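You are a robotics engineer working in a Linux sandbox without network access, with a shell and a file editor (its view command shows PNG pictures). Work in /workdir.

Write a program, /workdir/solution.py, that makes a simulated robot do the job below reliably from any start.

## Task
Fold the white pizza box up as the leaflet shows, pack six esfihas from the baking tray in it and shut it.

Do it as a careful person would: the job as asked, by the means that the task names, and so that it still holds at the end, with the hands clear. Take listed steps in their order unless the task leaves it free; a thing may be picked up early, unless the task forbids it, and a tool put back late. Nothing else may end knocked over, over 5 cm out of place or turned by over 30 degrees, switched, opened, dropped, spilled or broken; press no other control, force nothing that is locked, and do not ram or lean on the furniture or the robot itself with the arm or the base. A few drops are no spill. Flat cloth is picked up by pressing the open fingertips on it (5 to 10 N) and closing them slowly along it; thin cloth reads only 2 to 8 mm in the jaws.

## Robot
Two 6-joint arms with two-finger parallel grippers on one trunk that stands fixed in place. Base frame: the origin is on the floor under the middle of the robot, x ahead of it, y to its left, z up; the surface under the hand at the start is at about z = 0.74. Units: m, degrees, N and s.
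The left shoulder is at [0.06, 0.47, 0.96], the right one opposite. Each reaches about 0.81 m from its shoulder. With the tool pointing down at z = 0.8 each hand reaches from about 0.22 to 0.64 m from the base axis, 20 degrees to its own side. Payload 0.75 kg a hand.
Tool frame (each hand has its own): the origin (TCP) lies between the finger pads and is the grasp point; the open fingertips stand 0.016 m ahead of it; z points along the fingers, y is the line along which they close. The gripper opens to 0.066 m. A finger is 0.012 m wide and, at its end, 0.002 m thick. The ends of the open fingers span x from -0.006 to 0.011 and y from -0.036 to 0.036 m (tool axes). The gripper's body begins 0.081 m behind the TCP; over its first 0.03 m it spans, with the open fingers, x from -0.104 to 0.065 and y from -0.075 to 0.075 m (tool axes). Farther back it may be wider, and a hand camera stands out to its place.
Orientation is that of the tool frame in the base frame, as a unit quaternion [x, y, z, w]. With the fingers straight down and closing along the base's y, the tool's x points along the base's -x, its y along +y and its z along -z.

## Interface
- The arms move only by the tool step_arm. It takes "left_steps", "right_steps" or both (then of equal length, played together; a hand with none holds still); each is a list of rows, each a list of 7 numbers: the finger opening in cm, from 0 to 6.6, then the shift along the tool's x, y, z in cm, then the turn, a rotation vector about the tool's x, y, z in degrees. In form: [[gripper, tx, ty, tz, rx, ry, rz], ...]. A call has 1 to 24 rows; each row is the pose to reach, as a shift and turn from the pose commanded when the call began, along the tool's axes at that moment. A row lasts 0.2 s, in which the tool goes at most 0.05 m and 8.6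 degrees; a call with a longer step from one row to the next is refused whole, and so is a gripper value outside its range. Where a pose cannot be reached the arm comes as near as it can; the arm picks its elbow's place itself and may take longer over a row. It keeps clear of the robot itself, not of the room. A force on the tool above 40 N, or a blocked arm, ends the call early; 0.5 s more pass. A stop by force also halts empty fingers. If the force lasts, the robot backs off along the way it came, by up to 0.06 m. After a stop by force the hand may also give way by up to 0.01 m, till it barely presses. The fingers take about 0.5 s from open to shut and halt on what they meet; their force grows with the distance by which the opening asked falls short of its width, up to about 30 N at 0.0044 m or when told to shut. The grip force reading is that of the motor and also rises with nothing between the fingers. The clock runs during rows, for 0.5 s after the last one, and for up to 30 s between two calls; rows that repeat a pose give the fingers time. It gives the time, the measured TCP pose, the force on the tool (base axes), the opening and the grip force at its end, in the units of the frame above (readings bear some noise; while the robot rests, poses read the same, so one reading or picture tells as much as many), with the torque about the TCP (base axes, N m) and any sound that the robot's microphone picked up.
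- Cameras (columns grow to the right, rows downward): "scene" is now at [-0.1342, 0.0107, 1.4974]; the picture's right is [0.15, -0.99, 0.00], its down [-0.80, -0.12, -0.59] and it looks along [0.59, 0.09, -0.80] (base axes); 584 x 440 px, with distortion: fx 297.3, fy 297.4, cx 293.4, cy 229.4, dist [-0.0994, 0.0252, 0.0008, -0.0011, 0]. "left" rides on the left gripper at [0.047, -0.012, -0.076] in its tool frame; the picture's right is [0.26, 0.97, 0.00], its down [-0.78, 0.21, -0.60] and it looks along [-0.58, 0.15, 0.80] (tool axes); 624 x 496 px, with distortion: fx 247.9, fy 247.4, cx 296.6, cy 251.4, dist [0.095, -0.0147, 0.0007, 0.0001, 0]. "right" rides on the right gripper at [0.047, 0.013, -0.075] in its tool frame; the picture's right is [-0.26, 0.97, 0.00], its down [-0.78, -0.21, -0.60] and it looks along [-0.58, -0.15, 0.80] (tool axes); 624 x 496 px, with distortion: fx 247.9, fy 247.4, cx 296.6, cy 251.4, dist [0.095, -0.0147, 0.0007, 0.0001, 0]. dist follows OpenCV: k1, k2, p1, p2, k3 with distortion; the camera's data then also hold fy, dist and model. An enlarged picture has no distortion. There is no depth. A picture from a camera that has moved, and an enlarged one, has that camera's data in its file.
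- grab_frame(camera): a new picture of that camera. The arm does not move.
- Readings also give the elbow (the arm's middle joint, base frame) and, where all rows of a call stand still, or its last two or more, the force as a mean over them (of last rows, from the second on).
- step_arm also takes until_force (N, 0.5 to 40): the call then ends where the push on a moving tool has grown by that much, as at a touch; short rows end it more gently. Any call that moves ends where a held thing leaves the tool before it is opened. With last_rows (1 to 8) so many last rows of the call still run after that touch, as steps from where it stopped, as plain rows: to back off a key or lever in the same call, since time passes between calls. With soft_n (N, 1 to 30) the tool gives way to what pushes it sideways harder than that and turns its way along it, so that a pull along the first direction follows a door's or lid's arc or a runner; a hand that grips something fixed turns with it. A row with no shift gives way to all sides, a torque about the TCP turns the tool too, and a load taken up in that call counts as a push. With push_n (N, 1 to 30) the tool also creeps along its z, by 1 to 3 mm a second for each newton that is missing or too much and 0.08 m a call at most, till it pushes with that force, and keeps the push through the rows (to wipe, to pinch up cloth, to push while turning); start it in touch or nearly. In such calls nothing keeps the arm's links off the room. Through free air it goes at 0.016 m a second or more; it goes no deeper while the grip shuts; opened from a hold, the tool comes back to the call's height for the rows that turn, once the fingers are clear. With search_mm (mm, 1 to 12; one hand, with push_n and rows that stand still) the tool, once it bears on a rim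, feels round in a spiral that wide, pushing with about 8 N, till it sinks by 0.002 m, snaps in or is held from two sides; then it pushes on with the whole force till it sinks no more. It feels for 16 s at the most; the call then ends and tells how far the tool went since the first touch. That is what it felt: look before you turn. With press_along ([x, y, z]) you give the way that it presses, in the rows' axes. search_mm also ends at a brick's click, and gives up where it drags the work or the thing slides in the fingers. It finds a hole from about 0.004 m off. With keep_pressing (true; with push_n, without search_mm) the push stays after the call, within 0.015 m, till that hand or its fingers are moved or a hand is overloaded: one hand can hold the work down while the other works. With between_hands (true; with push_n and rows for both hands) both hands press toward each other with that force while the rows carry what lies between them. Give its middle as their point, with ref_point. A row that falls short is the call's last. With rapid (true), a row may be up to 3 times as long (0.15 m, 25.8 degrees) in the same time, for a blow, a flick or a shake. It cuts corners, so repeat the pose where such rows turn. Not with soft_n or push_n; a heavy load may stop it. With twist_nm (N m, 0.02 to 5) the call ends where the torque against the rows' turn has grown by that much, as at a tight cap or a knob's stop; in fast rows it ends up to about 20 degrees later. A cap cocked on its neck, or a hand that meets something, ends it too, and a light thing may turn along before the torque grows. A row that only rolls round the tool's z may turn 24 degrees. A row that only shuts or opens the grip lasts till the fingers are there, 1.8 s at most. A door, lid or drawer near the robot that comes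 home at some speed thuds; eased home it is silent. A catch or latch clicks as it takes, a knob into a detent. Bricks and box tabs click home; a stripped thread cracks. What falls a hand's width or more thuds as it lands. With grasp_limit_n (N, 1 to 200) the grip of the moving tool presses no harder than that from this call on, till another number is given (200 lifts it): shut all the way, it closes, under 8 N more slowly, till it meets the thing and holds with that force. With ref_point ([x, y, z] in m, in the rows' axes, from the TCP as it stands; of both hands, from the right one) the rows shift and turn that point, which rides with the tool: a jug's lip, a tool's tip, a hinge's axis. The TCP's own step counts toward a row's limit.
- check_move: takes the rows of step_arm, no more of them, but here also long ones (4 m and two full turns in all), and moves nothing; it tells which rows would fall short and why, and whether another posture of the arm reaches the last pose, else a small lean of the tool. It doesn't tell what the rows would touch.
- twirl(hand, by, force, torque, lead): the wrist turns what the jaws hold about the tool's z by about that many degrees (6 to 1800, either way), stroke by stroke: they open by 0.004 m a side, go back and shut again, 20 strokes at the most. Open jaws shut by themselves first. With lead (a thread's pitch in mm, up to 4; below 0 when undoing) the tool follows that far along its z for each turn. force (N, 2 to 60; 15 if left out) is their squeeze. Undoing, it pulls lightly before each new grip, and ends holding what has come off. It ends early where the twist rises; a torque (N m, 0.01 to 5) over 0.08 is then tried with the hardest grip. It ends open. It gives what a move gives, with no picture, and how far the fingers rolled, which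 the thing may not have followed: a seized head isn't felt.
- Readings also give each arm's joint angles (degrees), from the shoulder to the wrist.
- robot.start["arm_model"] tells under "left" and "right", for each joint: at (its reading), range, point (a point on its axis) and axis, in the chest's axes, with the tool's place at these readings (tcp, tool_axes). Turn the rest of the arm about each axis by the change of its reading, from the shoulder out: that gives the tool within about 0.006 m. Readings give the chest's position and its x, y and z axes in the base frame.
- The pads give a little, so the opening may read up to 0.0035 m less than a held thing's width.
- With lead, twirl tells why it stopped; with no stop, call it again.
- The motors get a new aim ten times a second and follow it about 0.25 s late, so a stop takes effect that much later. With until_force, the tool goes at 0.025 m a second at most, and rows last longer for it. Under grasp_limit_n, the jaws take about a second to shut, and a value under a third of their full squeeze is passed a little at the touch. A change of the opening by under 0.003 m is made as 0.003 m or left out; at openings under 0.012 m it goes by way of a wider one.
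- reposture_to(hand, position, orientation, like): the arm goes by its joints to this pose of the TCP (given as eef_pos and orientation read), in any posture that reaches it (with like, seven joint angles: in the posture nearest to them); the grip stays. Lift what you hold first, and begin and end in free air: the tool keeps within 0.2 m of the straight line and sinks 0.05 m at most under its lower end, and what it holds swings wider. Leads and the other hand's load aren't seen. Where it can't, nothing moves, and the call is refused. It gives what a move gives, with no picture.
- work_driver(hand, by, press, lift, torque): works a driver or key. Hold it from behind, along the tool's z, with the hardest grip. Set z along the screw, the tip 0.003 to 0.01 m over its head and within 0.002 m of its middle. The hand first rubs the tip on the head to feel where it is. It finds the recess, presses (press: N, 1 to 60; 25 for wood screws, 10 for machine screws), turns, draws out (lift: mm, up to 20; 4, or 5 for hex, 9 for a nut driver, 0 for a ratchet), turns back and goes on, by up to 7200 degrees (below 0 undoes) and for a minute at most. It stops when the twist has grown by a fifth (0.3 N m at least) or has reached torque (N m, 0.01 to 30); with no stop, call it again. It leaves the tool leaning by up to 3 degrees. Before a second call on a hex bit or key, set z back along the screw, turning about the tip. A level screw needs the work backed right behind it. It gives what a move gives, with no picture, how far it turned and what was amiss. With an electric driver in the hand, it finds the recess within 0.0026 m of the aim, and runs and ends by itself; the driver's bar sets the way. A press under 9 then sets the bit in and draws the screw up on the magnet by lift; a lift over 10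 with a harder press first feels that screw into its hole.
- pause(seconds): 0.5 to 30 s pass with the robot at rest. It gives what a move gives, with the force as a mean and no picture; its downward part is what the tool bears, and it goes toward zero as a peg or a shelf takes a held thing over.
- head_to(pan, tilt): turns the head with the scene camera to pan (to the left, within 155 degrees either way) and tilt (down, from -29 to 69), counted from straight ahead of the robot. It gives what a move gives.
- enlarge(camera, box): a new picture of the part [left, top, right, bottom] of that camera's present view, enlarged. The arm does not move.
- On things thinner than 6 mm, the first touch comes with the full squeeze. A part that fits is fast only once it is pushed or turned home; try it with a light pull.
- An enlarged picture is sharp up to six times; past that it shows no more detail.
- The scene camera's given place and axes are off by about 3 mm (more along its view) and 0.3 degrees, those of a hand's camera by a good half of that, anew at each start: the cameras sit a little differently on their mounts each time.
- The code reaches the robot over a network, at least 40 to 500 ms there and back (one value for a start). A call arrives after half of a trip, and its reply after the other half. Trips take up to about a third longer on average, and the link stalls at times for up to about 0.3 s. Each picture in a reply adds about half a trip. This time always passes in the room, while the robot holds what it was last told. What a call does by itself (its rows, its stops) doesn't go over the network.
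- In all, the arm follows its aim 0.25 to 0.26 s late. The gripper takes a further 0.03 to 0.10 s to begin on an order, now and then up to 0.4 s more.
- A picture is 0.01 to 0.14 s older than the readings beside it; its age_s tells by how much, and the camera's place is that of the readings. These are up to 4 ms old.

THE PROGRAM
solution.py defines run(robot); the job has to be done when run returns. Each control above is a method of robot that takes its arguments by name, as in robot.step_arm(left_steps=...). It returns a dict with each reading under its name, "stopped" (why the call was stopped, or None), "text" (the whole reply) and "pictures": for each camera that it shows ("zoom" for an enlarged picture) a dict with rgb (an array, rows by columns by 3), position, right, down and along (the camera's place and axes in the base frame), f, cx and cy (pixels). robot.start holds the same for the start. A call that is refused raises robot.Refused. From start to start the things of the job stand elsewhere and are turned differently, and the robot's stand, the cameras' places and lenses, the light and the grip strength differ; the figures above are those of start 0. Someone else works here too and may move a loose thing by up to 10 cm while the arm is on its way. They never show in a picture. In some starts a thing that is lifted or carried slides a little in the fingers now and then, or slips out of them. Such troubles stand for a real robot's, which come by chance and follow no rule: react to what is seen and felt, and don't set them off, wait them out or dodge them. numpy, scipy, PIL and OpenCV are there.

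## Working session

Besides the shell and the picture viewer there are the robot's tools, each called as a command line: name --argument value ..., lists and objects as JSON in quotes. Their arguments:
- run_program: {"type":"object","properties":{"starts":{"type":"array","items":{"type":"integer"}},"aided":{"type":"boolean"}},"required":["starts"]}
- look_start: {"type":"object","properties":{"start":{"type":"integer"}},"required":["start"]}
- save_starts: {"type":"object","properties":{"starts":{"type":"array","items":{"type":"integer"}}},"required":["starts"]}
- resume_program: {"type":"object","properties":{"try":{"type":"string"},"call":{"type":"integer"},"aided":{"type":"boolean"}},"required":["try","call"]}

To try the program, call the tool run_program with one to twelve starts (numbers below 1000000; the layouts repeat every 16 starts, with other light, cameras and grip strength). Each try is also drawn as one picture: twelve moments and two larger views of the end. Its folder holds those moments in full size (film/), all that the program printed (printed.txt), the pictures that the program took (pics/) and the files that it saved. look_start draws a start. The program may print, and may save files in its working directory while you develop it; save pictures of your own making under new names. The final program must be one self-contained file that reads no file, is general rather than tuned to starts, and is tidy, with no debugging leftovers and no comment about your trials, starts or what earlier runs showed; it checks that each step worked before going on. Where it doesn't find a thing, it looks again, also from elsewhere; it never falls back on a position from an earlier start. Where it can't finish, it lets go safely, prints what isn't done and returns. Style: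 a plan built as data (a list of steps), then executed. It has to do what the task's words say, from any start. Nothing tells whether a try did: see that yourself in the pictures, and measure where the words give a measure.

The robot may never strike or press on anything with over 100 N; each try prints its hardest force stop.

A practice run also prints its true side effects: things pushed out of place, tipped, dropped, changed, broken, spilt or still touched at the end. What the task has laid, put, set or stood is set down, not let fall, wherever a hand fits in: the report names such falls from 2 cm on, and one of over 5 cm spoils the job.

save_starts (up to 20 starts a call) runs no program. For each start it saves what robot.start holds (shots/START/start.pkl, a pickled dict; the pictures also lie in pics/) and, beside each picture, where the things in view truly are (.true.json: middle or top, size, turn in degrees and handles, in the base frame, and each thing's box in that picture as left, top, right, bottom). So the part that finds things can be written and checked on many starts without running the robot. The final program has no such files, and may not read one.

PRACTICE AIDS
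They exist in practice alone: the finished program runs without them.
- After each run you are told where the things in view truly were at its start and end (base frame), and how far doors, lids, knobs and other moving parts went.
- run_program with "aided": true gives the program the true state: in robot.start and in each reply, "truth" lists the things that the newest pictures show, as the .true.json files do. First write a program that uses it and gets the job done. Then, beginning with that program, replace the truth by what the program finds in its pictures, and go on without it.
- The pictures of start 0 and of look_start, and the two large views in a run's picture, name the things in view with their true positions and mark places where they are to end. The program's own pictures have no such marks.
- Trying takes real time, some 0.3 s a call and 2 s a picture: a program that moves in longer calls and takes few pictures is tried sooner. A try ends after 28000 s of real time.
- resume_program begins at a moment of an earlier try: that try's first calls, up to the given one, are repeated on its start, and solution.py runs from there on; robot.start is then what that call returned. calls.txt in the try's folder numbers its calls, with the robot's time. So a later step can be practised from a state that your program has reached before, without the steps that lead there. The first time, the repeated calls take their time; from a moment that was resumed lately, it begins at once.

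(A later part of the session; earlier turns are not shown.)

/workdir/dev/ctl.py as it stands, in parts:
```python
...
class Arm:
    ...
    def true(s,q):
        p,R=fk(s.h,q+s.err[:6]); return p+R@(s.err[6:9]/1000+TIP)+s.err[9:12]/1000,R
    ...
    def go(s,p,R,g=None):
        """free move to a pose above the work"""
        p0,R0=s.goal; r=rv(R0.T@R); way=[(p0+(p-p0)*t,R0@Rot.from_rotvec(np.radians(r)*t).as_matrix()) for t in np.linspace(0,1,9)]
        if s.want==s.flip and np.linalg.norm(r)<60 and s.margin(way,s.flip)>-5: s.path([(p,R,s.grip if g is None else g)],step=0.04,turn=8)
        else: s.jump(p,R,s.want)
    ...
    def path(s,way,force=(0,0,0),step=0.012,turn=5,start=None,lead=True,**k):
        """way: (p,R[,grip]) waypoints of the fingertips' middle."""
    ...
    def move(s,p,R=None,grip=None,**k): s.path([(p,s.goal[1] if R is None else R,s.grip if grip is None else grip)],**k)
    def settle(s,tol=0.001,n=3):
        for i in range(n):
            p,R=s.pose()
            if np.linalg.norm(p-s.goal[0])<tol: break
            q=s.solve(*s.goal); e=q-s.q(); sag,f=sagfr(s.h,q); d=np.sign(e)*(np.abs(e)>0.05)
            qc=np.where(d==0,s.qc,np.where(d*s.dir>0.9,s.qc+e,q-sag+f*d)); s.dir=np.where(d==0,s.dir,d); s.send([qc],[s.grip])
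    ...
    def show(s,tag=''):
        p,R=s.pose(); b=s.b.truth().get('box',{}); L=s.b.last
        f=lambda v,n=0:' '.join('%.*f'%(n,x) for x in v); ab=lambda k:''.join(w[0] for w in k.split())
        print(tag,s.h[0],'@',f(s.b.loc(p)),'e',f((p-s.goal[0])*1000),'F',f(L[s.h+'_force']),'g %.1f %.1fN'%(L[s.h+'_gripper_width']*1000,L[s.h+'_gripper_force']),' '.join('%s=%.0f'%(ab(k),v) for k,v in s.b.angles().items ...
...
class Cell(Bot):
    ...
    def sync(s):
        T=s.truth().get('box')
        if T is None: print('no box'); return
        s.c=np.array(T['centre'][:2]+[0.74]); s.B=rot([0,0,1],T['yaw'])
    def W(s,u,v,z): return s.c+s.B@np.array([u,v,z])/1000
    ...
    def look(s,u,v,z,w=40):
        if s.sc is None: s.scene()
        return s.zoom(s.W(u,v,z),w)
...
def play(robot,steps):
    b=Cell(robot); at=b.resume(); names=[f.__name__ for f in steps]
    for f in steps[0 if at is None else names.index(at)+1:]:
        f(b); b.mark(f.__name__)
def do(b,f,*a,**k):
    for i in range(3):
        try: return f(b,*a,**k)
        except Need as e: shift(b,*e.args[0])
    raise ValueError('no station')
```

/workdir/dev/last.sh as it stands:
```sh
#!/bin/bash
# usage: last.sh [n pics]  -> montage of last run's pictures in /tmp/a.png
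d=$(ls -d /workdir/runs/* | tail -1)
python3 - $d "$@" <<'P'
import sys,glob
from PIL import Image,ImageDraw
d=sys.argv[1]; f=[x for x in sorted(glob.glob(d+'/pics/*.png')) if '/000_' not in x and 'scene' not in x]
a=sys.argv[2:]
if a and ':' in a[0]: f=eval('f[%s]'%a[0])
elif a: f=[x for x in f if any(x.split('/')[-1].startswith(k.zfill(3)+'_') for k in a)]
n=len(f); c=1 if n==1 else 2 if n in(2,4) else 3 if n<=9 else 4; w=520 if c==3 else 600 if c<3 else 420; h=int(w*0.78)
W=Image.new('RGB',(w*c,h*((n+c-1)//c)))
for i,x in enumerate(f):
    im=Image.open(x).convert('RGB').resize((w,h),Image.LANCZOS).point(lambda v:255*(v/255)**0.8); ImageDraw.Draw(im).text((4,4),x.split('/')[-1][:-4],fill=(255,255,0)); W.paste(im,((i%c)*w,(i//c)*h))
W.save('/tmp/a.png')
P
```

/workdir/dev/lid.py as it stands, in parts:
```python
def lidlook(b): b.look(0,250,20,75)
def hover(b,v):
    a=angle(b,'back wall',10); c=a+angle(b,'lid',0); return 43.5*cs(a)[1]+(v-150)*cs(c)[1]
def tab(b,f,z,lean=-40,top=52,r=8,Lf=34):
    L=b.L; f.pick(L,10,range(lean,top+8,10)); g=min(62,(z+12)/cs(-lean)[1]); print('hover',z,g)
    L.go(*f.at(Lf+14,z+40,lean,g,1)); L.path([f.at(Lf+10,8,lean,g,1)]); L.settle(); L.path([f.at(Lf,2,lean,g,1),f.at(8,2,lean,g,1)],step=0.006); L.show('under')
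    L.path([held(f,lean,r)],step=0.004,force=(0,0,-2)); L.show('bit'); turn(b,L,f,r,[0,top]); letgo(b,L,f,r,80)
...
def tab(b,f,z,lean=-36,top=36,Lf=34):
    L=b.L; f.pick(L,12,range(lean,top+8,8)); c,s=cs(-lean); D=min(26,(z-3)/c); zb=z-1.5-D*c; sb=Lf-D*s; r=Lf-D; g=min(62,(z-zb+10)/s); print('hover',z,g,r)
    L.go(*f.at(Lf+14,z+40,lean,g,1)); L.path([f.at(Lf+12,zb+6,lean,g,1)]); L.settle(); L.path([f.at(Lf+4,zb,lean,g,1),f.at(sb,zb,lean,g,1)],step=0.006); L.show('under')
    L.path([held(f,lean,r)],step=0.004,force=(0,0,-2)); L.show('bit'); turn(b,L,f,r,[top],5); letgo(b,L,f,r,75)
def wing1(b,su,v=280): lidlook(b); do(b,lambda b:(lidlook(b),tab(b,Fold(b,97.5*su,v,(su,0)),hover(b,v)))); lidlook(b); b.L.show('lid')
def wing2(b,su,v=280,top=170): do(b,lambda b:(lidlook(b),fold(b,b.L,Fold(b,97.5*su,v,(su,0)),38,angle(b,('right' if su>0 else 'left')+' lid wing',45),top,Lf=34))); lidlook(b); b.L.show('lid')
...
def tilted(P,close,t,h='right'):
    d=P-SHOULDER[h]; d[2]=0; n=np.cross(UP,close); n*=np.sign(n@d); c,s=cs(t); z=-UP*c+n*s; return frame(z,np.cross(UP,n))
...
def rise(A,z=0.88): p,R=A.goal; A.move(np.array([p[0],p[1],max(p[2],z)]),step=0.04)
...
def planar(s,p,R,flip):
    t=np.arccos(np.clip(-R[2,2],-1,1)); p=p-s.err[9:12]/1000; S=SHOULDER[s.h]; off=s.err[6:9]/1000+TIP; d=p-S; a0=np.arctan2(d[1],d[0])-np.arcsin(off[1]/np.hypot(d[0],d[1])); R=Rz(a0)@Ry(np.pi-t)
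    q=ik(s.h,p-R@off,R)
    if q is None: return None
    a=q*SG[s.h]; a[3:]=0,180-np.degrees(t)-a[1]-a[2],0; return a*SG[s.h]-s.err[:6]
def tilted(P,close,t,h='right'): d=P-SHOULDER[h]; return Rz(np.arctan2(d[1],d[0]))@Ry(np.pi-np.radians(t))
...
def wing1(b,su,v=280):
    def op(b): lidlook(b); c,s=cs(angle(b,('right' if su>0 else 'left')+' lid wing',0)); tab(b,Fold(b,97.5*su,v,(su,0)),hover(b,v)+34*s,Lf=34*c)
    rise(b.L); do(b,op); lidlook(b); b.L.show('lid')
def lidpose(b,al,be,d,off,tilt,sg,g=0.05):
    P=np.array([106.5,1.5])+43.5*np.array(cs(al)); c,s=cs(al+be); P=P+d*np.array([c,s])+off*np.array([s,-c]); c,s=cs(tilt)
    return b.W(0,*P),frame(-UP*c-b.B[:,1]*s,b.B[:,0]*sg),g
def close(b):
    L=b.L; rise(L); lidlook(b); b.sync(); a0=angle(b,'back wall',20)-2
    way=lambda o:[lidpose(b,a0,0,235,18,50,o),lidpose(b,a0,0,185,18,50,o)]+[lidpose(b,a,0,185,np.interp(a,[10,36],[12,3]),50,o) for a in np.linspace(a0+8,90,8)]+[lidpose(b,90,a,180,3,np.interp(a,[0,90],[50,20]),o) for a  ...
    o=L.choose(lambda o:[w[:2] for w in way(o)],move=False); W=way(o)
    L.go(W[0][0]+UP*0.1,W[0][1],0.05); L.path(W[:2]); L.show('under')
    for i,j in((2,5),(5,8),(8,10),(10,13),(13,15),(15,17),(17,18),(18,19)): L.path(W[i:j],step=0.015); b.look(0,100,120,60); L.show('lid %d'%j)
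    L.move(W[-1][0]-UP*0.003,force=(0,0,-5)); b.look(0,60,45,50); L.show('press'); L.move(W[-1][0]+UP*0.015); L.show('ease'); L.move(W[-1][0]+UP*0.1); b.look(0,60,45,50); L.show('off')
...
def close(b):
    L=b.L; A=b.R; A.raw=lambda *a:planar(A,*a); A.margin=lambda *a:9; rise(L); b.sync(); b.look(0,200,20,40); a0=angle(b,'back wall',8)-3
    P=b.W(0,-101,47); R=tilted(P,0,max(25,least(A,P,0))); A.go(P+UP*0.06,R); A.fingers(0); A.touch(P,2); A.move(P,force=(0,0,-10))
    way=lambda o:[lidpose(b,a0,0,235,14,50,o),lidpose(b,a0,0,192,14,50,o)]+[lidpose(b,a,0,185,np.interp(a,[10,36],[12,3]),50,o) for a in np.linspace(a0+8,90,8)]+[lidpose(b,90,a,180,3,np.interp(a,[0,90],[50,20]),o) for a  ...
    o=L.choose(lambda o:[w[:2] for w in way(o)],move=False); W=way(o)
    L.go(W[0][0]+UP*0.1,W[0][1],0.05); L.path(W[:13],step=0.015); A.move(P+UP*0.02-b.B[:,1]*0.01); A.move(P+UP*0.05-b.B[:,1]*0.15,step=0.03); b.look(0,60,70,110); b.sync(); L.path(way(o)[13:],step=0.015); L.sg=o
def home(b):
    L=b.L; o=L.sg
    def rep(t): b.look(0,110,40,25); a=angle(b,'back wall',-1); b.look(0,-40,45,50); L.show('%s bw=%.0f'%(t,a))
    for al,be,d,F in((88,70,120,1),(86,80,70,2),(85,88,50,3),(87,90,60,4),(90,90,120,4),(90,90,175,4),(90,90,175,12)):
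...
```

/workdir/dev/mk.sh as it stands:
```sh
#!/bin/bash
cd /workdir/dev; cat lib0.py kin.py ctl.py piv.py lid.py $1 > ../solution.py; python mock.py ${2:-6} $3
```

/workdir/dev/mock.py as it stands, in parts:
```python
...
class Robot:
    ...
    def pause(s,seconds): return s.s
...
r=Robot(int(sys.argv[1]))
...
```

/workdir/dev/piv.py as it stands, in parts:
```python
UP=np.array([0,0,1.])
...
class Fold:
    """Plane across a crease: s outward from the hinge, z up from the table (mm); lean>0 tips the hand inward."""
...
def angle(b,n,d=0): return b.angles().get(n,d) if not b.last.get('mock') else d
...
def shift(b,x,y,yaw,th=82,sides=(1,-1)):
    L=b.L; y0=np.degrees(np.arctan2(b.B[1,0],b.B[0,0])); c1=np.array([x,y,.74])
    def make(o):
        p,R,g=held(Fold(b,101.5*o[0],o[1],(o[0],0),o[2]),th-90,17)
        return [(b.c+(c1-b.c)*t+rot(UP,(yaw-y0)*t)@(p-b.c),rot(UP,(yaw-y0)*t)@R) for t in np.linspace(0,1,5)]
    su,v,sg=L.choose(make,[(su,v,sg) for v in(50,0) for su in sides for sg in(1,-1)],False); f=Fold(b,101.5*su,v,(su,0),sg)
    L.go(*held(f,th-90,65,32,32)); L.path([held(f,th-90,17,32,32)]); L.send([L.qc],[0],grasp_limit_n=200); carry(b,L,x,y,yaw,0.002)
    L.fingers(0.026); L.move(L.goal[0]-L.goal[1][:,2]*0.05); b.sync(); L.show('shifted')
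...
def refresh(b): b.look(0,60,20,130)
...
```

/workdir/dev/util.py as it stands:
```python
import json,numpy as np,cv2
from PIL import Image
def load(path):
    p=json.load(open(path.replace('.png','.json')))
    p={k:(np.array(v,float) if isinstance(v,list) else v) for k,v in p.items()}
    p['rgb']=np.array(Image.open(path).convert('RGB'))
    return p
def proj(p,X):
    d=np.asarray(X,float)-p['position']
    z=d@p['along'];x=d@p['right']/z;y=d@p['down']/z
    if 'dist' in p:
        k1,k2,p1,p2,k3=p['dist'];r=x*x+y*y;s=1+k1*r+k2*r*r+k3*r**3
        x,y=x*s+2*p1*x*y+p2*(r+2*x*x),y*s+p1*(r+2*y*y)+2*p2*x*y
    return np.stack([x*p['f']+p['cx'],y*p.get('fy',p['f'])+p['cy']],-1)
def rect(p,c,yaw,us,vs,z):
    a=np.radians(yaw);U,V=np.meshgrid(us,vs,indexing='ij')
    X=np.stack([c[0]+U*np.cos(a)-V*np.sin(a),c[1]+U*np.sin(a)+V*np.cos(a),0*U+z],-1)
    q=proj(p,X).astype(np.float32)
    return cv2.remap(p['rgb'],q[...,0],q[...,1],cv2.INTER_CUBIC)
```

```bash
cd /workdir; cat runs/072_start6/printed.txt | tail -40; ls runs/072_start6 runs/072_start6/pics; tail -15 runs/072_start6/calls.txt; grep -n "def over" -A22 runs/045_start6/solution.py | tail -26
```

```text
choose 15 -1 0
MARK closeB clock 1130.4
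70 120 bw=91 l @ -1 -3 92 e -1 -0 0 F 1 -2 3 g 50.2 0.4N l=67 lf=90 llw=90 rlw=89 wt=87 ls=90 bw=91 rs=89 box 344 91 741 0.0  
80 70 bw=88 l @ -2 42 64 e -2 -0 1 F 4 -5 -1 g 50.2 0.1N l=77 bw=88 lbe=89 llw=90 rbe=89 rlw=89 ls=90 rs=89 box 344 91 741 0.0  
88 50 bw=86 l @ -2 60 52 e -2 -1 -0 F 1 -3 5 g 50.2 0.0N l=88 bw=86 lbe=89 rbe=89 llw=90 rlw=89 ls=90 rs=89 box 344 93 741 0.0  
90 60 bw=91 l @ -1 53 47 e -1 4 -3 F -4 6 4 g 49.8 0.1N l=90 bw=91 lbe=90 rbe=90 llw=90 rlw=89 ls=90 rs=89 box 344 92 741 0.0  
90 120 bw=91 l @ 1 -8 45 e 1 5 -2 F -4 7 7 g 50.2 0.1N l=91 bw=91 llw=90 lbe=90 rbe=90 rlw=89 ls=90 rs=89 box 346 55 741 -2.0  
90 175 bw=91 l @ 3 -63 45 e 3 6 -2 F -4 8 5 g 50.2 0.0N l=91 bw=91 wt=87 llw=90 rlw=89 fw=89 ls=90 lbe=90 box 346 7 741 -3.0  
90 175 bw=91 l @ 3 -63 44 e 3 6 -3 F -2 8 14 g 50.2 0.1N l=91 bw=91 wt=87 llw=90 rlw=89 ls=90 fw=89 lbe=90 box 346 7 741 -3.0  
ease bw=86 l @ 1 -68 68 e 1 1 1 F 2 2 -3 g 50.2 0.0N l=82 lf=91 wt=87 llw=90 bw=86 rlw=89 fw=89 iw=92 box 346 7 741 -3.0  
off bw=76 l @ -1 -69 146 e -1 -0 -1 F 0 -0 -4 g 50.2 0.0N l=61 lf=91 wt=87 llw=90 fw=89 iw=92 rlw=89 bw=76 box 346 7 741 -3.0  
MARK homeL clock 1156.2
runs/072_start6:
calls.txt
film
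film.png
pics
printed.txt
solution.py

runs/072_start6/pics:
704_zoom.json
704_zoom.png
706_scene.json
706_scene.png
707_zoom.json
707_zoom.png
719_zoom.json
719_zoom.png
722_zoom.json
722_zoom.png
723_zoom.json
723_zoom.png
725_zoom.json
725_zoom.png
726_zoom.json
726_zoom.png
728_zoom.json
728_zoom.png
729_zoom.json
729_zoom.png
731_zoom.json
731_zoom.png
732_zoom.json
732_zoom.png
734_zoom.json
734_zoom.png
735_zoom.json
735_zoom.png
737_zoom.json
737_zoom.png
738_zoom.json
738_zoom.png
740_zoom.json
740_zoom.png
741_zoom.json
741_zoom.png
743_zoom.json
743_zoom.png
744_zoom.json
744_zoom.png
747_zoom.json
747_zoom.png
748_zoom.json
748_zoom.png
649 1145.5 s step_arm
650 1145.8 s enlarge
651 1146.1 s enlarge
652 1149.2 s step_arm
653 1149.4 s enlarge
654 1149.9 s enlarge
655 1151.1 s step_arm
656 1151.4 s enlarge
657 1151.7 s enlarge
658 1153.1 s step_arm
659 1153.4 s enlarge
660 1153.8 s enlarge
661 1156.2 s step_arm
662 1156.4 s enlarge
663 1156.8 s enlarge
348-        else: d=n+rt*np.array([c,s])-A; l=min(45,np.degrees(np.arctan2(d[1],d[0]))); g=np.hypot(*d); rt-=0.8
349-        way.append((l,min(66,g)))
350-    L.go(*f.at(-a,60,0,66,-1)); L.path([f.at(-a,15,0,66,-1)]); f.O[2]+=L.touch(f.at(-a,3,0,66,-1)[0],2)-0.001; L.path([f.at(-a,3,0,66,-1)],force=(0,0,-press))
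351-    n=len(way)*2//3
352-    for part in(way[:n],way[n:]):
353-        L.path([f.at(-a,3,l,g,-1,g-short) for l,g in part],force=(0,0,-press),turn=8)
354-        if verbose: L.show('fold l=%.0f g=%.0f'%part[-1]); print(np.round(f.tip(L,1)),np.round(f.tip(L,-1)))
--
366:def over(b,r=18,top=160):
367-    L=b.L; f=front(b); P,a=strip(b,(48,8,8)); L.path([chain(f,a,r,g=14,gc=14)]); L.path([chain(f,a,r)])
368-    def ang(t): t1=a[0]+(t-a[2])*0.25; return t1,t1+(t-t1)*0.6,t
369-    L.path([chain(f,ang(t),r) for t in np.linspace(a[2]+8,top,13)],turn=8,force=(0,0,-5)); L.show('over'); l=top-90
370-    x,z=f.tip(L,1); print(x,z); F=(0,0,-8); x1=x-6; z1=49
371-    L.path([f.at(x,z-1,l,8,1),f.at(x-2,z-2,l-8,18,1),f.at(x-4,z1,l-22,28,1),f.at(x1,z1,30,30,1),f.at(x1,z1,-6,30,1)],force=F,step=0.004,turn=7); L.show('upright'); print(f.tip(L,1)); b.look(0,-100,20,60)
372-    L.path([f.at(x1,z1,-6,2,1)],force=F,step=0.002); L.path([f.at(x1-2,z1,28,2,-1)],force=F); L.show('closed'); L.path([f.at(x1-2,z1,28,g,-1) for g in range(8,50,6)],force=F); L.show('swapped'); print(f.tip(L,-1))
373-    L.path([f.at(x1-2,z1,-20,44,-1)],force=F); L.show('behind'); b.look(0,-100,20,60); L.x1=x1-2
374-def tuck(b):
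375-    L=b.L; f=Fold(b,0,-106.5,(0,-1),L.sg); F=(0,0,-7)
376-    L.path([f.at(L.x1,46,-20,32,-1),f.at(-20,38,-12,27,-1),f.at(-22,28,0,25,-1)],force=F,step=0.004); L.show('half'); b.look(0,-100,20,60)
377-    L.path([f.at(-20,20,0,22,-1),f.at(-9,18,0,10,-1,6)],force=(0,0,-4),step=0.004); L.show('shut')
378-    L.path([f.at(-9,11,0,10,-1,6)],force=(0,0,-12),step=0.004); L.show('pressed'); b.look(0,-100,20,60)
379-    L.fingers(0.016); L.show('open'); L.fingers(0.04); L.move(L.goal[0]+[0,0,0.08]); L.show('off'); b.look(0,-100,20,60)
380-def raiseB(b): b.L.sg=1
381:def overA(b): b.look(0,-100,20,60); over(b)
382-def tuckA(b): tuck(b)
383-def run(robot): play(robot,[raiseB,overA,tuckA])
```

```bash
cd /workdir; python3 -c "
import json,glob
for f in glob.glob('shots/6/**/*.true.json',recursive=True):
    T=json.load(open(f)); print(f)
    for t in (T if isinstance(T,list) else T['things']): print('  ',json.dumps(t)[:330])
    break
"; cd dev; ./last.sh -8:
```

```text
shots/6/pics/000_scene.true.json
   {"name": "white pizza box", "centre": [0.413, 0.142, 0.741], "size": [0.203, 0.213, 0.003], "yaw": 1.0, "tilt": 0, "foot_top_z": [0.74, 0.743], "box": [176, 263, 264, 334]}
   {"name": "esfiha", "centre": [0.474, -0.345, 0.753], "size": [0.052, 0.051, 0.018], "yaw": 1.0, "tilt": 0, "foot_top_z": [0.744, 0.762], "box": [387, 258, 406, 274]}
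   {"name": "white pizza box inside", "top": [0.412, 0.144, 0.743], "size": [0.176, 0.176], "yaw": 1.0}
   {"name": "esfiha", "centre": [0.397, -0.318, 0.753], "size": [0.052, 0.051, 0.018], "yaw": 51.0, "tilt": 0, "foot_top_z": [0.744, 0.762], "box": [385, 280, 405, 297]}
   {"name": "esfiha", "centre": [0.502, -0.268, 0.753], "size": [0.052, 0.051, 0.018], "yaw": -99.0, "tilt": 0, "foot_top_z": [0.744, 0.762], "box": [359, 251, 377, 268]}
   {"name": "esfiha", "centre": [0.452, -0.163, 0.753], "size": [0.052, 0.051, 0.018], "yaw": -149.0, "tilt": 0, "foot_top_z": [0.744, 0.762], "box": [325, 267, 344, 285]}
   {"name": "esfiha", "centre": [0.424, -0.24, 0.753], "size": [0.052, 0.051, 0.018], "yaw": -49.0, "tilt": 0, "foot_top_z": [0.744, 0.762], "box": [355, 273, 374, 291]}
   {"name": "esfiha", "centre": [0.529, -0.19, 0.753], "size": [0.052, 0.051, 0.018], "yaw": 161.0, "tilt": 0, "foot_top_z": [0.744, 0.762], "box": [331, 246, 349, 262]}
   {"name": "white pizza box front wall", "centre": [0.415, 0.014, 0.741], "moves": "turns", "axis": [-1.0, -0.02, 0.0], "pivot": [0.415, 0.036, 0.741], "now": -0.0, "shut_open": [90.0, 0.0], "box": [262, 263, 281, 328]}
   {"name": "white pizza box left front ear", "centre": [0.292, 0.01, 0.741], "handles": [[0.301, -0.011, 0.741]], "moves": "turns", "axis": [-1.0, -0.02, 0.0], "pivot": [0.291, 0.037, 0.741], "now": 0.0, "shut_open": [90.0, 0.0], "box": [262, 326, 286, 342]}
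   {"name": "white pizza box wall top", "centre": [0.416, -0.011, 0.741], "moves": "turns", "axis": [-1.0, -0.02, 0.0], "pivot": [0.415, -0.007, 0.741], "now": 0.0, "shut_open": [90.0, 0.0], "box": [277, 264, 283, 325]}
   {"name": "white pizza box inner wall", "centre": [0.416, -0.035, 0.741], "handles": [[0.416, -0.048, 0.741]], "moves": "turns", "axis": [-1.0, -0.02, 0.0], "pivot": [0.416, -0.014, 0.741], "now": 0.0, "shut_open": [90.0, 0.0], "box": [279, 264, 300, 325]}
   {"name": "white pizza box left side", "centre": [0.289, 0.14, 0.741], "moves": "turns", "axis": [-0.02, 1.0, 0.0], "pivot": [0.311, 0.14, 0.741], "now": 0.0, "shut_open": [90.0, 0.0], "box": [175, 326, 263, 350]}
   {"name": "white pizza box right front ear", "centre": [0.538, 0.014, 0.741], "handles": [[0.534, -0.007, 0.741]], "moves": "turns", "axis": [-1.0, -0.02, 0.0], "pivot": [0.538, 0.041, 0.741], "now": 0.0, "shut_open": [90.0, 0.0], "box": [260, 252, 280, 264]}
   {"name": "white pizza box right side", "centre": [0.536, 0.145, 0.741], "moves": "turns", "axis": [0.02, -1.0, 0.0], "pivot": [0.514, 0.144, 0.741], "now": 0.0, "shut_open": [90.0, 0.0], "box": [188, 252, 261, 268]}
   {"name": "baking tray", "centre": [0.463, -0.254, 0.744], "size": [0.175, 0.26, 0.009], "yaw": 161.0, "tilt": 0, "foot_top_z": [0.74, 0.749], "box": [315, 241, 413, 308]}
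```

View /tmp/a.png

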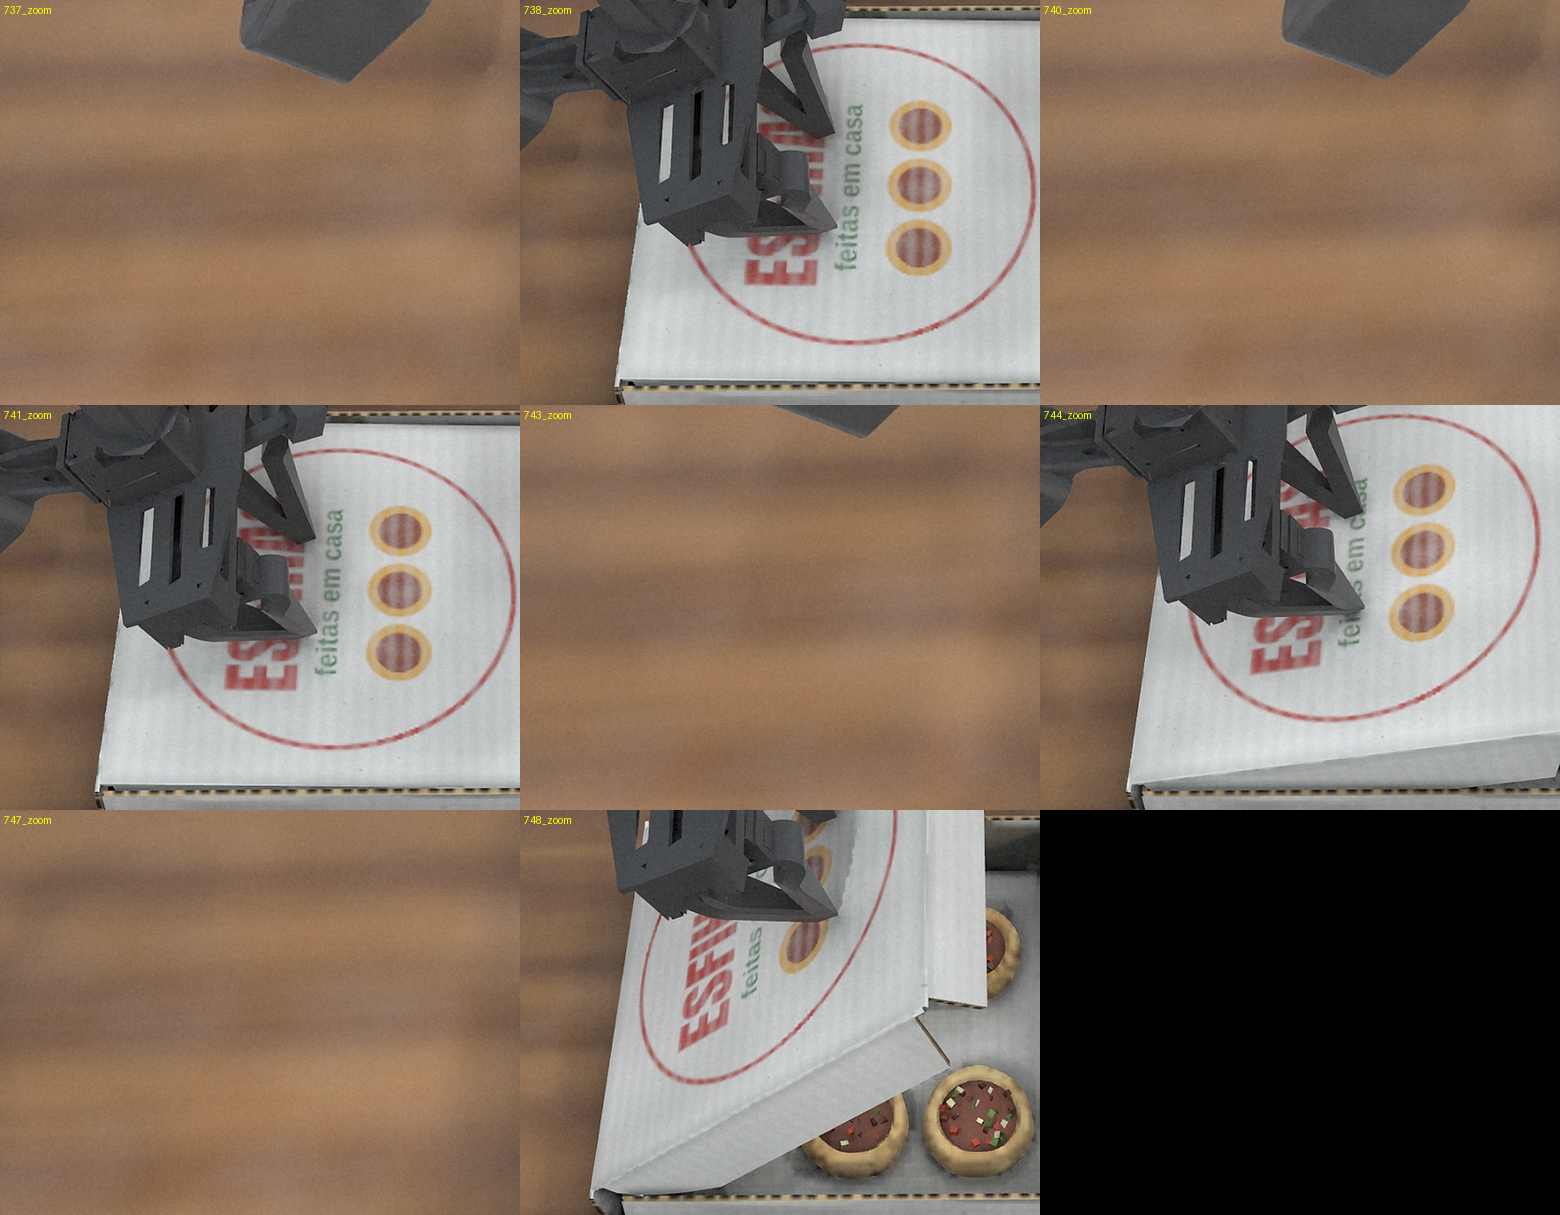

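```bash
cd /workdir
for r in 063 064 065 069 070 071; do echo "== $r"; grep -h "MARK\|^hover\|^lid\|^off" runs/${r}_start6/printed.txt | cut -c1-150 | head -24; tail -7 runs/${r}_start6/solution.py | cut -c1-220; done; cat dev/fit0.py
```

```text
== 063
hover 32.065535313133736 55.35089852434743 8
off l @ 137 284 56 e -2 0 1 / -0 0 0 F -13 -2 1 M -0.03 -0.14 0.06 g 15.8 0.1N rlw=32 l=-3 rbe=86 bw=8 lbe=85 rs=92 box 386 248 741 1.0  
lid l @ 137 284 56 e -2 0 1 / -0 0 0 F -13 -2 1 M -0.03 -0.14 0.06 g 15.8 0.1N rlw=32 l=-3 rbe=86 bw=8 lbe=85 rs=92 box 386 248 741 1.0  
MARK wingA clock 670.3
off l @ 90 280 58 e -0 -1 0 / 0 -0 0 F 0 -0 -4 M 0.07 -0.01 0.05 g 66.0 0.1N rlw=14 l=-2 rbe=86 bw=9 lbe=85 rs=89 box 349 373 741 -22.0  
lid l @ 90 280 58 e -0 -1 0 / 0 -0 0 F 0 -0 -4 M 0.07 -0.01 0.05 g 66.0 0.1N rlw=14 l=-2 rbe=86 bw=9 lbe=85 rs=89 box 349 373 741 -22.0  
MARK wingB clock 716.7
hover 22.347690852530985 52.481226318998615 10.084938898620845
off l @ -137 282 54 e -0 -2 -1 / -0 0 -0 F 2 3 -4 M 0.07 0.01 -0.01 g 16.2 0.0N llw=36 l=-3 lbe=85 bw=8 rlw=14 rbe=86 ls=90 box 344 368 741 -23.0  
lid l @ -137 282 54 e -0 -2 -1 / -0 0 -0 F 2 3 -4 M 0.07 0.01 -0.01 g 16.2 0.0N llw=36 l=-3 lbe=85 bw=8 rlw=14 rbe=86 ls=90 box 344 368 741 -23.0  
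MARK wingC clock 733.4
off l @ -88 283 57 e 1 -0 -0 / 0 -0 -0 F 0 -1 -5 M 0.00 -0.08 0.03 g 66.0 0.1N llw=13 l=-2 lbe=85 bw=9 rlw=14 rbe=86 ls=90 box 345 368 741 -21.0  
lid l @ -88 283 57 e 1 -0 -0 / 0 -0 -0 F 0 -1 -5 M 0.00 -0.08 0.03 g 66.0 0.1N llw=13 l=-2 lbe=85 bw=9 rlw=14 rbe=86 ls=90 box 345 368 741 -21.0  
MARK wingD clock 755.7
def wing2(b,su,v=280,top=170): do(b,lambda b:(lidlook(b),fold(b,b.L,Fold(b,97.5*su,v,(su,0)),38,angle(b,('right' if su>0 else 'left')+' lid wing',45),top,Lf=34))); lidlook(b); b.L.show('lid')
def pitchB(b): pass
def wingA(b): wing1(b,1)
def wingB(b): wing2(b,1)
def wingC(b): wing1(b,-1)
def wingD(b): wing2(b,-1)
def run(robot): play(robot,[pitchB,wingA,wingB,wingC,wingD])
== 064
hover 31.320071700972157 55.35089852434743 8
off l @ 108 279 64 e -0 -0 -0 / 0 0 -0 F -0 0 -5 M 0.04 -0.03 0.02 g 15.8 0.0N rlw=65 l=-3 rbe=86 bw=8 lbe=85 rs=89 box 288 450 741 0.0  
lid l @ 108 279 64 e -0 -0 -0 / 0 0 -0 F -0 0 -5 M 0.04 -0.03 0.02 g 15.8 0.0N rlw=65 l=-3 rbe=86 bw=8 lbe=85 rs=89 box 288 450 741 0.0  
MARK wingA clock 683.4
off l @ 99 280 56 e -0 -0 -0 / -0 0 0 F -1 1 -4 M 0.05 0.00 0.04 g 66.0 0.0N rlw=89 l=-2 rbe=86 bw=9 lbe=85 rs=89 box 293 449 741 -9.0  
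lid l @ 99 280 56 e -0 -0 -0 / -0 0 0 F -1 1 -4 M 0.05 0.00 0.04 g 66.0 0.0N rlw=89 l=-2 rbe=86 bw=9 lbe=85 rs=89 box 293 449 741 -9.0  
MARK wingB clock 716.0
hover 23.846628737444945 55.031371765941735 8.232149778817433
off l @ -127 281 64 e 1 -2 0 / -0 0 -0 F 0 -0 -4 M 0.05 -0.06 -0.02 g 16.2 0.1N llw=44 l=-3 lbe=85 bw=8 rlw=89 rbe=86 ls=90 box 327 415 741 -25.0  
lid l @ -127 281 64 e 1 -2 0 / -0 0 -0 F 0 -0 -4 M 0.05 -0.06 -0.02 g 16.2 0.1N llw=44 l=-3 lbe=85 bw=8 rlw=89 rbe=86 ls=90 box 327 415 741 -25.0  
MARK wingC clock 759.5
off l @ -99 279 57 e -1 -1 0 / 0 -0 -0 F 2 -2 -3 M 0.10 -0.01 0.04 g 65.7 0.0N llw=92 l=-2 lbe=85 bw=8 rlw=89 rbe=86 ls=90 box 327 415 741 -25.0  
lid l @ -99 279 57 e -1 -1 0 / 0 -0 -0 F 2 -2 -3 M 0.10 -0.01 0.04 g 65.7 0.0N llw=92 l=-2 lbe=85 bw=8 rlw=89 rbe=86 ls=90 box 327 415 741 -25.0  
MARK wingD clock 781.6
hover 45.486280484291804 55.35089852434743 8
off l @ 1 365 65 e 0 -0 0 / -0 0 0 F -0 -0 -4 M -0.01 -0.10 0.06 g 15.8 0.2N lf=64 l=-3 rlw=89 llw=92 bw=9 rbe=86 lbe=85 box 340 412 741 0.0  
lid l @ 1 365 65 e 0 -0 0 / -0 0 0 F -0 -0 -4 M -0.01 -0.10 0.06 g 15.8 0.2N lf=64 l=-3 rlw=89 llw=92 bw=9 rbe=86 lbe=85 box 340 412 741 0.0  
MARK flapA clock 815.1
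off l @ -0 349 57 e -0 -0 1 / 0 0 -0 F 0 0 -3 M 0.02 -0.07 0.00 g 65.7 0.0N lf=91 l=-2 rlw=89 llw=92 bw=8 rbe=86 lbe=85 box 340 412 741 0.0  
lid l @ -0 349 57 e -0 -0 1 / 0 0 -0 F 0 0 -3 M 0.02 -0.07 0.00 g 65.7 0.0N lf=91 l=-2 rlw=89 llw=92 bw=8 rbe=86 lbe=85 box 340 412 741 0.0  
MARK flapB clock 837.8
def wingA(b): wing1(b,1)
def wingB(b): wing2(b,1)
def wingC(b): wing1(b,-1)
def wingD(b): wing2(b,-1)
def flapA(b): flap1(b)
def flapB(b): flap2(b)
def run(robot): play(robot,[pitchB,wingA,wingB,wingC,wingD,flapA,flapB])
== 065
MARK moveP clock 853.0
MARK packA clock 996.8
        q=[A.raw(p,tilted(P,0,t),0) for p in(P,P+UP*0.075)]
        if all(x is not None and x[2]>30 and x[1]<62 for x in q): return t
    raise ValueError('far')
def flapB(b): pass
def moveP(b): refresh(b); shift(b,0.34,0.04,0)
def packA(b): pack(b)
def run(robot): play(robot,[flapB,moveP,packA])
== 069
off l @ -0 274 188 e -0 -0 -0 / 0 -0 0 F 1 1 -4 M 0.00 -0.10 0.02 g 24.1 0.1N lf=89 l=-4 rlw=89 llw=90 bw=7 rbe=85 lbe=86 box 343 142 741 0.0  
MARK liftA clock 1061.2
lid 5 l @ -2 296 129 e -2 0 -1 / 0 0 -0 F 4 3 -4 M 0.16 -0.07 -0.08 g 50.2 0.1N lf=89 l=6 rlw=89 llw=90 bw=30 rbe=85 lbe=86 box 341 124 741 0.0  
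lid 8 l @ 0 196 211 e 0 1 -1 / -0 0 -0 F -0 2 -5 M 0.00 -0.02 -0.19 g 50.2 0.0N lf=90 l=9 rlw=89 llw=90 bw=44 rbe=86 lbe=86 box 342 97 741 0.0  
lid 10 l @ -1 111 229 e -1 1 -1 / -0 -0 -0 F -5 2 -0 M 0.07 -0.06 -0.16 g 50.2 0.1N lbe=86 bw=8 rbe=86 l=-4 llw=90 rlw=89 lf=90 box 342 94 741 0.0  
lid 13 l @ -1 19 202 e -1 -0 -0 / -0 -0 0 F -5 4 -0 M -0.09 0.02 -0.07 g 50.2 0.0N lbe=86 rbe=86 bw=8 ls=90 rs=89 wt=87 iw=92 box 342 94 741 0.0  
lid 15 l @ -0 -28 164 e -0 1 1 / -0 -0 0 F -4 5 -0 M -0.05 -0.02 -0.03 g 50.2 0.1N ls=90 wt=87 rs=89 rbe=86 lbe=86 iw=92 bw=8 fw=89 box 342 94 741 0.0
lid 17 l @ 0 -60 109 e 0 1 -0 / 0 -0 0 F -4 6 1 M -0.01 0.04 -0.05 g 50.2 0.0N wt=87 iw=92 rs=89 fw=89 ls=90 rfe=90 rbe=86 lbe=86 box 342 94 741 0.0  
lid 18 l @ -0 -70 81 e -0 1 2 / -0 -0 -0 F -4 5 0 M 0.00 0.05 -0.05 g 50.2 0.1N wt=87 iw=92 fw=89 rs=89 ls=90 rfe=90 rbe=86 lbe=86 box 342 94 741 0.0 
lid 19 l @ -1 -73 49 e -1 0 1 / -0 -0 0 F -4 6 2 M 0.01 0.01 -0.05 g 50.2 0.1N wt=87 iw=92 fw=89 ls=90 rs=89 rfe=90 lbe=86 rbe=86 box 342 94 741 0.0  
off l @ 1 -73 148 e 1 1 -0 / 0 -0 0 F -0 0 -4 M -0.07 -0.01 -0.05 g 50.2 0.1N wt=87 iw=92 fw=89 rs=89 ls=90 rfe=90 lfe=90 rbe=86 box 342 94 741 0.0  
MARK closeA clock 1095.7
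    L.go(*at(a0,o,30,70)); L.path([at(a0,o,30)]); L.fingers(0); l0=a0
    for l in(top/2,top): L.path([at(a,o,0) for a in np.linspace(l0,l,5)[1:]],step=0.015); l0=l; b.look(0,150,70,110); L.show('lift %d'%l)
    L.path([at(a,o,0) for a in np.linspace(top,top*.45,5)[1:]],step=0.015); L.path([at(top*.45,o,24)]); L.path([at(top*.45,o,24,60)]); b.look(0,150,70,110); L.show('off')
def moveP(b): pass
def liftA(b): liftlid(b,76)
def closeA(b): close(b)
def run(robot): play(robot,[moveP,liftA,closeA])
== 070
lid 8 l @ -1 182 217 e -1 0 -1 / 0 -0 0 F -2 0 -4 M 0.04 -0.09 -0.07 g 50.2 0.1N wt=87 iw=92 fw=89 rfe=90 ls=90 rs=89 llw=90 box 341 82 741 0.0  
lid 10 l @ -1 110 229 e -1 1 -1 / 0 -0 -0 F -5 3 -0 M 0.10 -0.05 -0.14 g 50.2 0.0N wt=87 iw=92 fw=89 lfe=90 rfe=90 ls=90 rs=89 lbe=86 box 341 82 741 0
lid 13 l @ 0 20 203 e 0 1 0 / -0 0 -0 F -4 4 -0 M -0.05 0.02 -0.05 g 50.2 0.1N wt=87 iw=92 fw=89 lfe=90 rfe=90 ls=90 rs=89 lbe=86 box 341 82 741 0.0  
lid 16 l @ -2 -49 139 e -2 -1 1 / -0 -0 -0 F -4 6 0 M 0.00 0.08 -0.09 g 50.2 0.0N wt=87 iw=92 fw=89 lfe=90 rfe=90 ls=90 rs=89 box 341 82 741 0.0  
lid 17 l @ -1 -62 110 e -1 0 1 / -0 -0 0 F -4 6 1 M -0.02 -0.03 -0.01 g 50.2 0.1N wt=87 iw=92 fw=89 lfe=90 rfe=90 ls=90 rs=89 box 341 82 741 0.0  
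lid 18 l @ -0 -69 80 e -0 1 1 / -0 0 0 F -3 6 1 M 0.00 0.05 -0.11 g 50.2 0.1N wt=87 iw=92 fw=89 lfe=90 rfe=90 ls=90 rs=89 box 341 82 741 0.0  
lid 19 l @ -1 -73 48 e -1 1 -0 / -0 0 0 F -4 7 1 M -0.03 0.06 -0.07 g 50.2 0.1N wt=87 iw=92 fw=89 lfe=90 rfe=90 ls=90 rs=89 box 341 82 741 0.0  
off l @ -0 -72 148 e -0 2 0 / 0 0 0 F 0 -1 -3 M 0.05 -0.04 0.00 g 50.2 0.0N wt=87 iw=92 fw=89 lfe=90 rfe=90 ls=90 rs=89 box 341 82 741 0.0  
MARK closeB clock 1142.9
    for i,j in((2,8),(8,10),(10,13),(13,16),(16,17),(17,18),(18,19)):
        if i==13: A.move(P+UP*0.02-b.B[:,1]*0.01); A.move(P+UP*0.05-b.B[:,1]*0.15,step=0.03); b.look(0,60,70,110); b.sync(); W=way(o)
        L.path(W[i:j],step=0.015); b.look(0,60,70,110); L.show('lid %d'%j)
    L.move(W[-1][0]-UP*0.003,force=(0,0,-5)); L.show('press'); b.look(0,0,40,70); L.move(W[-1][0]+UP*0.015); L.show('ease'); L.move(W[-1][0]+UP*0.1); b.look(0,0,40,70); L.show('off')
def closeA(b): pass
def closeB(b): close(b)
def run(robot): play(robot,[closeA,closeB])
== 071
lid 8 l @ -1 197 211 e -1 3 -2 F 1 2 -4 g 50.2 0.1N wt=87 lf=90 fw=91 iw=92 l=12 llw=90 rlw=89 ls=90 box 343 91 741 0.0  
lid 10 l @ 1 111 228 e 1 1 -2 F -5 4 0 g 50.2 0.1N wt=87 fw=91 lf=90 iw=92 l=12 llw=90 rlw=89 ls=90 box 343 91 741 0.0  
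lid 13 l @ -0 20 203 e -0 1 1 F -4 4 -1 g 50.2 0.1N wt=87 fw=91 iw=92 lf=90 l=29 llw=90 rlw=89 ls=90 box 343 91 741 0.0  
lid 16 l @ -0 -48 137 e -0 -0 -0 F -5 6 1 g 49.8 0.1N lf=90 l=59 wt=87 llw=90 rlw=89 iw=92 fw=89 ls=90 box 343 91 741 0.0  
lid 17 l @ -0 -61 111 e -0 1 2 F -3 6 1 g 50.2 0.0N lf=90 l=68 wt=87 iw=92 fw=89 llw=90 rlw=89 ls=90 box 343 91 741 0.0  
lid 18 l @ -0 -70 82 e -0 0 3 F -4 7 2 g 50.2 0.0N lf=90 wt=87 l=78 iw=92 fw=89 llw=90 rlw=89 ls=90 box 343 91 741 0.0  
lid 19 l @ 7 -84 78 e 7 -11 30 F -6 14 23 g 50.8 2.0N lf=90 wt=87 l=79 iw=92 fw=89 llw=90 rlw=89 ls=90 box 349 78 741 1.0  
off l @ 1 -73 148 e 1 0 -0 F 1 0 -4 g 50.2 0.0N lf=84 l=67 wt=94 llw=90 rlw=89 iw=85 fw=89 ls=90 box 349 78 741 1.0  
MARK closeB clock 1147.9
    for i,j in((2,8),(8,10),(10,13),(13,16),(16,17),(17,18),(18,19)):
        if i==13: A.move(P+UP*0.02-b.B[:,1]*0.01); A.move(P+UP*0.05-b.B[:,1]*0.15,step=0.03); b.look(0,60,70,110); b.sync(); W=way(o)
        L.path(W[i:j],step=0.015); b.look(0,100,120,60); L.show('lid %d'%j)
    L.move(W[-1][0]-UP*0.003,force=(0,0,-5)); b.look(0,60,45,50); L.show('press'); L.move(W[-1][0]+UP*0.015); L.show('ease'); L.move(W[-1][0]+UP*0.1); b.look(0,60,45,50); L.show('off')
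def closeA(b): pass
def closeB(b): close(b)
def run(robot): play(robot,[closeA,closeB])
from util import *
exec(open('lib0.py').read()); exec(open('kin.py').read())
from scipy.ndimage import map_coordinates,gaussian_filter
half=[(0,-195.5),(39,-195.5),(40,-198.5),(71,-198.5),(72,-195.5),(95.5,-195.5),(98.5,-149.3),(101.3,-149.3),(101.3,-110),(103.5,-110),(103.5,-157.7),(131.5,-157.7),(141.5,-137),(141.5,-103),(143.3,-103),(143.3,103),(141.5,103),(141.5,133),(131.5,152.8),(103.5,152.8),(103.5,104),(100.5,104),(100.5,150),(97.5,150),(97.5,155.5),(104,157.5),(113,166),(123,178),(131.5,192.5),(131.5,330),(97.5,344),(97.5,350.5),(92.5,350.5),(80.5,385),(0,385)]
slot=[(37.5,-100.7),(37.5,-96),(73,-96),(73,-100.7),(37.5,-100.7)]
def samples():
    P=[];N=[]
    for poly in (half,slot):
      for a,b in zip(poly[:-1],poly[1:]):
        a=np.array(a);b=np.array(b);L=np.linalg.norm(b-a)
        if L<8: continue
        t=(b-a)/L;n=np.array([t[1],-t[0]])
        for s in np.linspace(2,L-2,max(2,int(L/4))):
            for m in (1,-1): P.append([*((a+t*s)*[m,1]),0]);N.append([*(n*[m,1]),0])
    return np.array(P)/1000,np.array(N)
P,N=samples()
def moved(p,x):
    R=Rot.from_rotvec(x[3:]).as_matrix(); q=dict(p); q['position']=p['position']+x[:3]
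    for k in('right','down','along'): q[k]=R@p[k]
    return q
def fit(p,c,yaw,draw=None,x0=None):
    Rb=rot([0,0,1],yaw); X=P@Rb.T+[c[0],c[1],0.743]; Nw=N@Rb.T
    rgb=p['rgb'].astype(float); g=gaussian_filter(rgb[...,2],0.8); H,W=g.shape; wl=np.percentile(g,85)
    sat=gaussian_filter(rgb[...,0]-rgb[...,2],1)/(gaussian_filter(rgb[...,0],1)+5)
    x=np.zeros(6) if x0 is None else x0.copy()
    for rng in (30,30,20,12,8,5,3,2,2):
        cam=moved(p,x); ok=(X-cam['position'])@cam['along']>0.03
        q=proj(cam,X); t=proj(cam,X+np.cross([0,0,1],Nw)*1e-3)-q; n=np.stack([t[:,1],-t[:,0]],1); n/=np.linalg.norm(n,axis=1)[:,None]; n*=np.sign(((proj(cam,X+Nw*1e-3)-q)*n).sum(1))[:,None]
        ok&=(q[:,0]>3)&(q[:,0]<W-4)&(q[:,1]>3)&(q[:,1]<H-4)
        d=(X-cam['position']); ok&=np.linalg.norm(d,axis=1)<2.2*(d@cam['along'])
        s=np.arange(-rng-1,rng+1.01,0.25); Q=q[:,None]+n[:,None]*s[None,:,None]
        I=map_coordinates(g,[Q[...,1],Q[...,0]],order=1,mode='nearest'); G=(I[:,:-4]-I[:,4:])/wl; j=G.argmax(1); off=s[j+2]; i=np.arange(len(j))
        e=q+n*off[:,None]; o=e+n*4; so=map_coordinates(sat,[o[:,1],o[:,0]],order=1,mode='nearest'); o2=e+n*10; go=map_coordinates(g,[o2[:,1],o2[:,0]],order=1,mode='nearest')/wl
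        ok&=(G[i,j]>0.1)&((so>0.25)|(go>0.6))&(j>0)&(j<G.shape[1]-1)
        for it in range(4):
            f=lambda x:((proj(moved(p,x),X)-e)*n).sum(1)[ok]
            r=f(x); J=np.stack([(f(x+1e-5*k)-r)/1e-5 for k in np.eye(6)],1); w=1/(1+(r/(0.2*rng+0.1))**2)**2
            L=np.diag(1/np.array([.01]*3+[.06]*3)**2)*(rng/2)**2
            x-=np.linalg.solve(J.T@(J*w[:,None])+L,J.T@(w*r)+L@x)
    if draw:
        im=p['rgb'].copy()
        for a,k in zip(proj(moved(p,x),X),ok):
            if abs(a).max()<1e4: cv2.circle(im,tuple(int(round(v)) for v in a),1,(0,255,0) if k else (255,0,0),-1)
        Image.fromarray(im).save(draw)
    return x,(np.abs(r)<1).sum(),ok.sum(),np.median(np.abs(r))
if __name__=='__main__':
    rec,T,am=pickle.load(open('../runs/004_start6/rec.pkl','rb')); np.set_printoptions(precision=1,suppress=True,linewidth=200)
    for i,(h,r,p,cmd) in enumerate(rec):
        q=jq(r,h); pf,Rf=fk(h,q); pr=np.array(r[h+'_eef_pos']); Rr=Rot.from_quat(r[h+'_orientation']).as_matrix()
        x,a,b,m=fit(p,[0.4127,0.1422],1.1,f'/tmp/f{i}.png'); R=Rot.from_rotvec(x[3:]).as_matrix(); pt=p['position']+x[:3]+R@(pr-p['position'])
        print(h,q,'fk',(pf-pr)*1000,'| dp',(pt-pr)*1000,'dw',np.degrees(x[3:]),a,b,round(m,2),'| qc-q',ik(h,*cmd)-q if ik(h,*cmd) is not None else None)
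```

```bash
cd /workdir; grep -n " 781.6 s\| 815.1 s" runs/064_start6/calls.txt; cd dev; cat > e23.py <<'E'
def wingD(b): pass
def check1(b):
    lidlook(b); b.sync(); b.L.show('start')
    for su,n in((1,'right'),(-1,'left')):
        if angle(b,n+' lid wing',0)<35 and not b.last.get('mock'): wing1(b,su)
        if angle(b,n+' lid wing',0)<85 and not b.last.get('mock'): wing2(b,su)
def flapA(b):
    rise(b.L); do(b,lambda b:(lidlook(b),tab(b,Fold(b,0,350.5,(0,1)),hover(b,385),top=26))); lidlook(b); b.L.show('lid')
def moveP(b): rise(b.L); refresh(b); shift(b,0.33,0.08,0)
def closeB(b): close(b)
def homeL(b):
    L=b.L; o=L.sg; A=b.R; A.raw=lambda *a:planar(A,*a); A.margin=lambda *a:9
    def rep(t): b.look(0,110,40,25); a=angle(b,'back wall',-1); b.look(0,-70,55,40); L.show('%s bw=%.0f'%(t,a))
    L.path([lidpose(b,90,68,110,2,35,o),lidpose(b,90,75,50,2,42,o)],force=(0,0,-2),step=0.008); rep('low'); b.sync()
    def at(v,z=50): P=b.W(0,v,z); return P,tilted(P,0,5)
    A.go(*at(-150,70)); A.path([at(-135)]); A.settle()
    for v in(-118,-108,-98,-92): A.path([at(v)],step=0.004,force=b.B[:,1]*np.interp(v,[-118,-108],[0,3])); rep('push %d'%v); A.show()
    L.path([lidpose(b,90,85,50,2,42,o)],force=(0,0,-5),step=0.002); rep('down')
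    A.path([at(-150,60),at(-220,80)]); rep('away')
    L.path([lidpose(b,90,92,50,2,42,o)],force=(0,0,-10),step=0.002); rep('down')
    P=L.goal[0]; L.move(P+UP*0.06); rep('off'); b.r.pause(seconds=10); rep('later')
def run(robot): play(robot,[wingD,check1,flapA,moveP,closeB,homeL])
E
./mk.sh e23.py 6 0.34,0.41,0
```

```text
443:443 781.6 s step_arm
463:463 815.1 s step_arm
mock ok, calls 48 ['12 0 0', '15 0 0', '15 -1 0']
```

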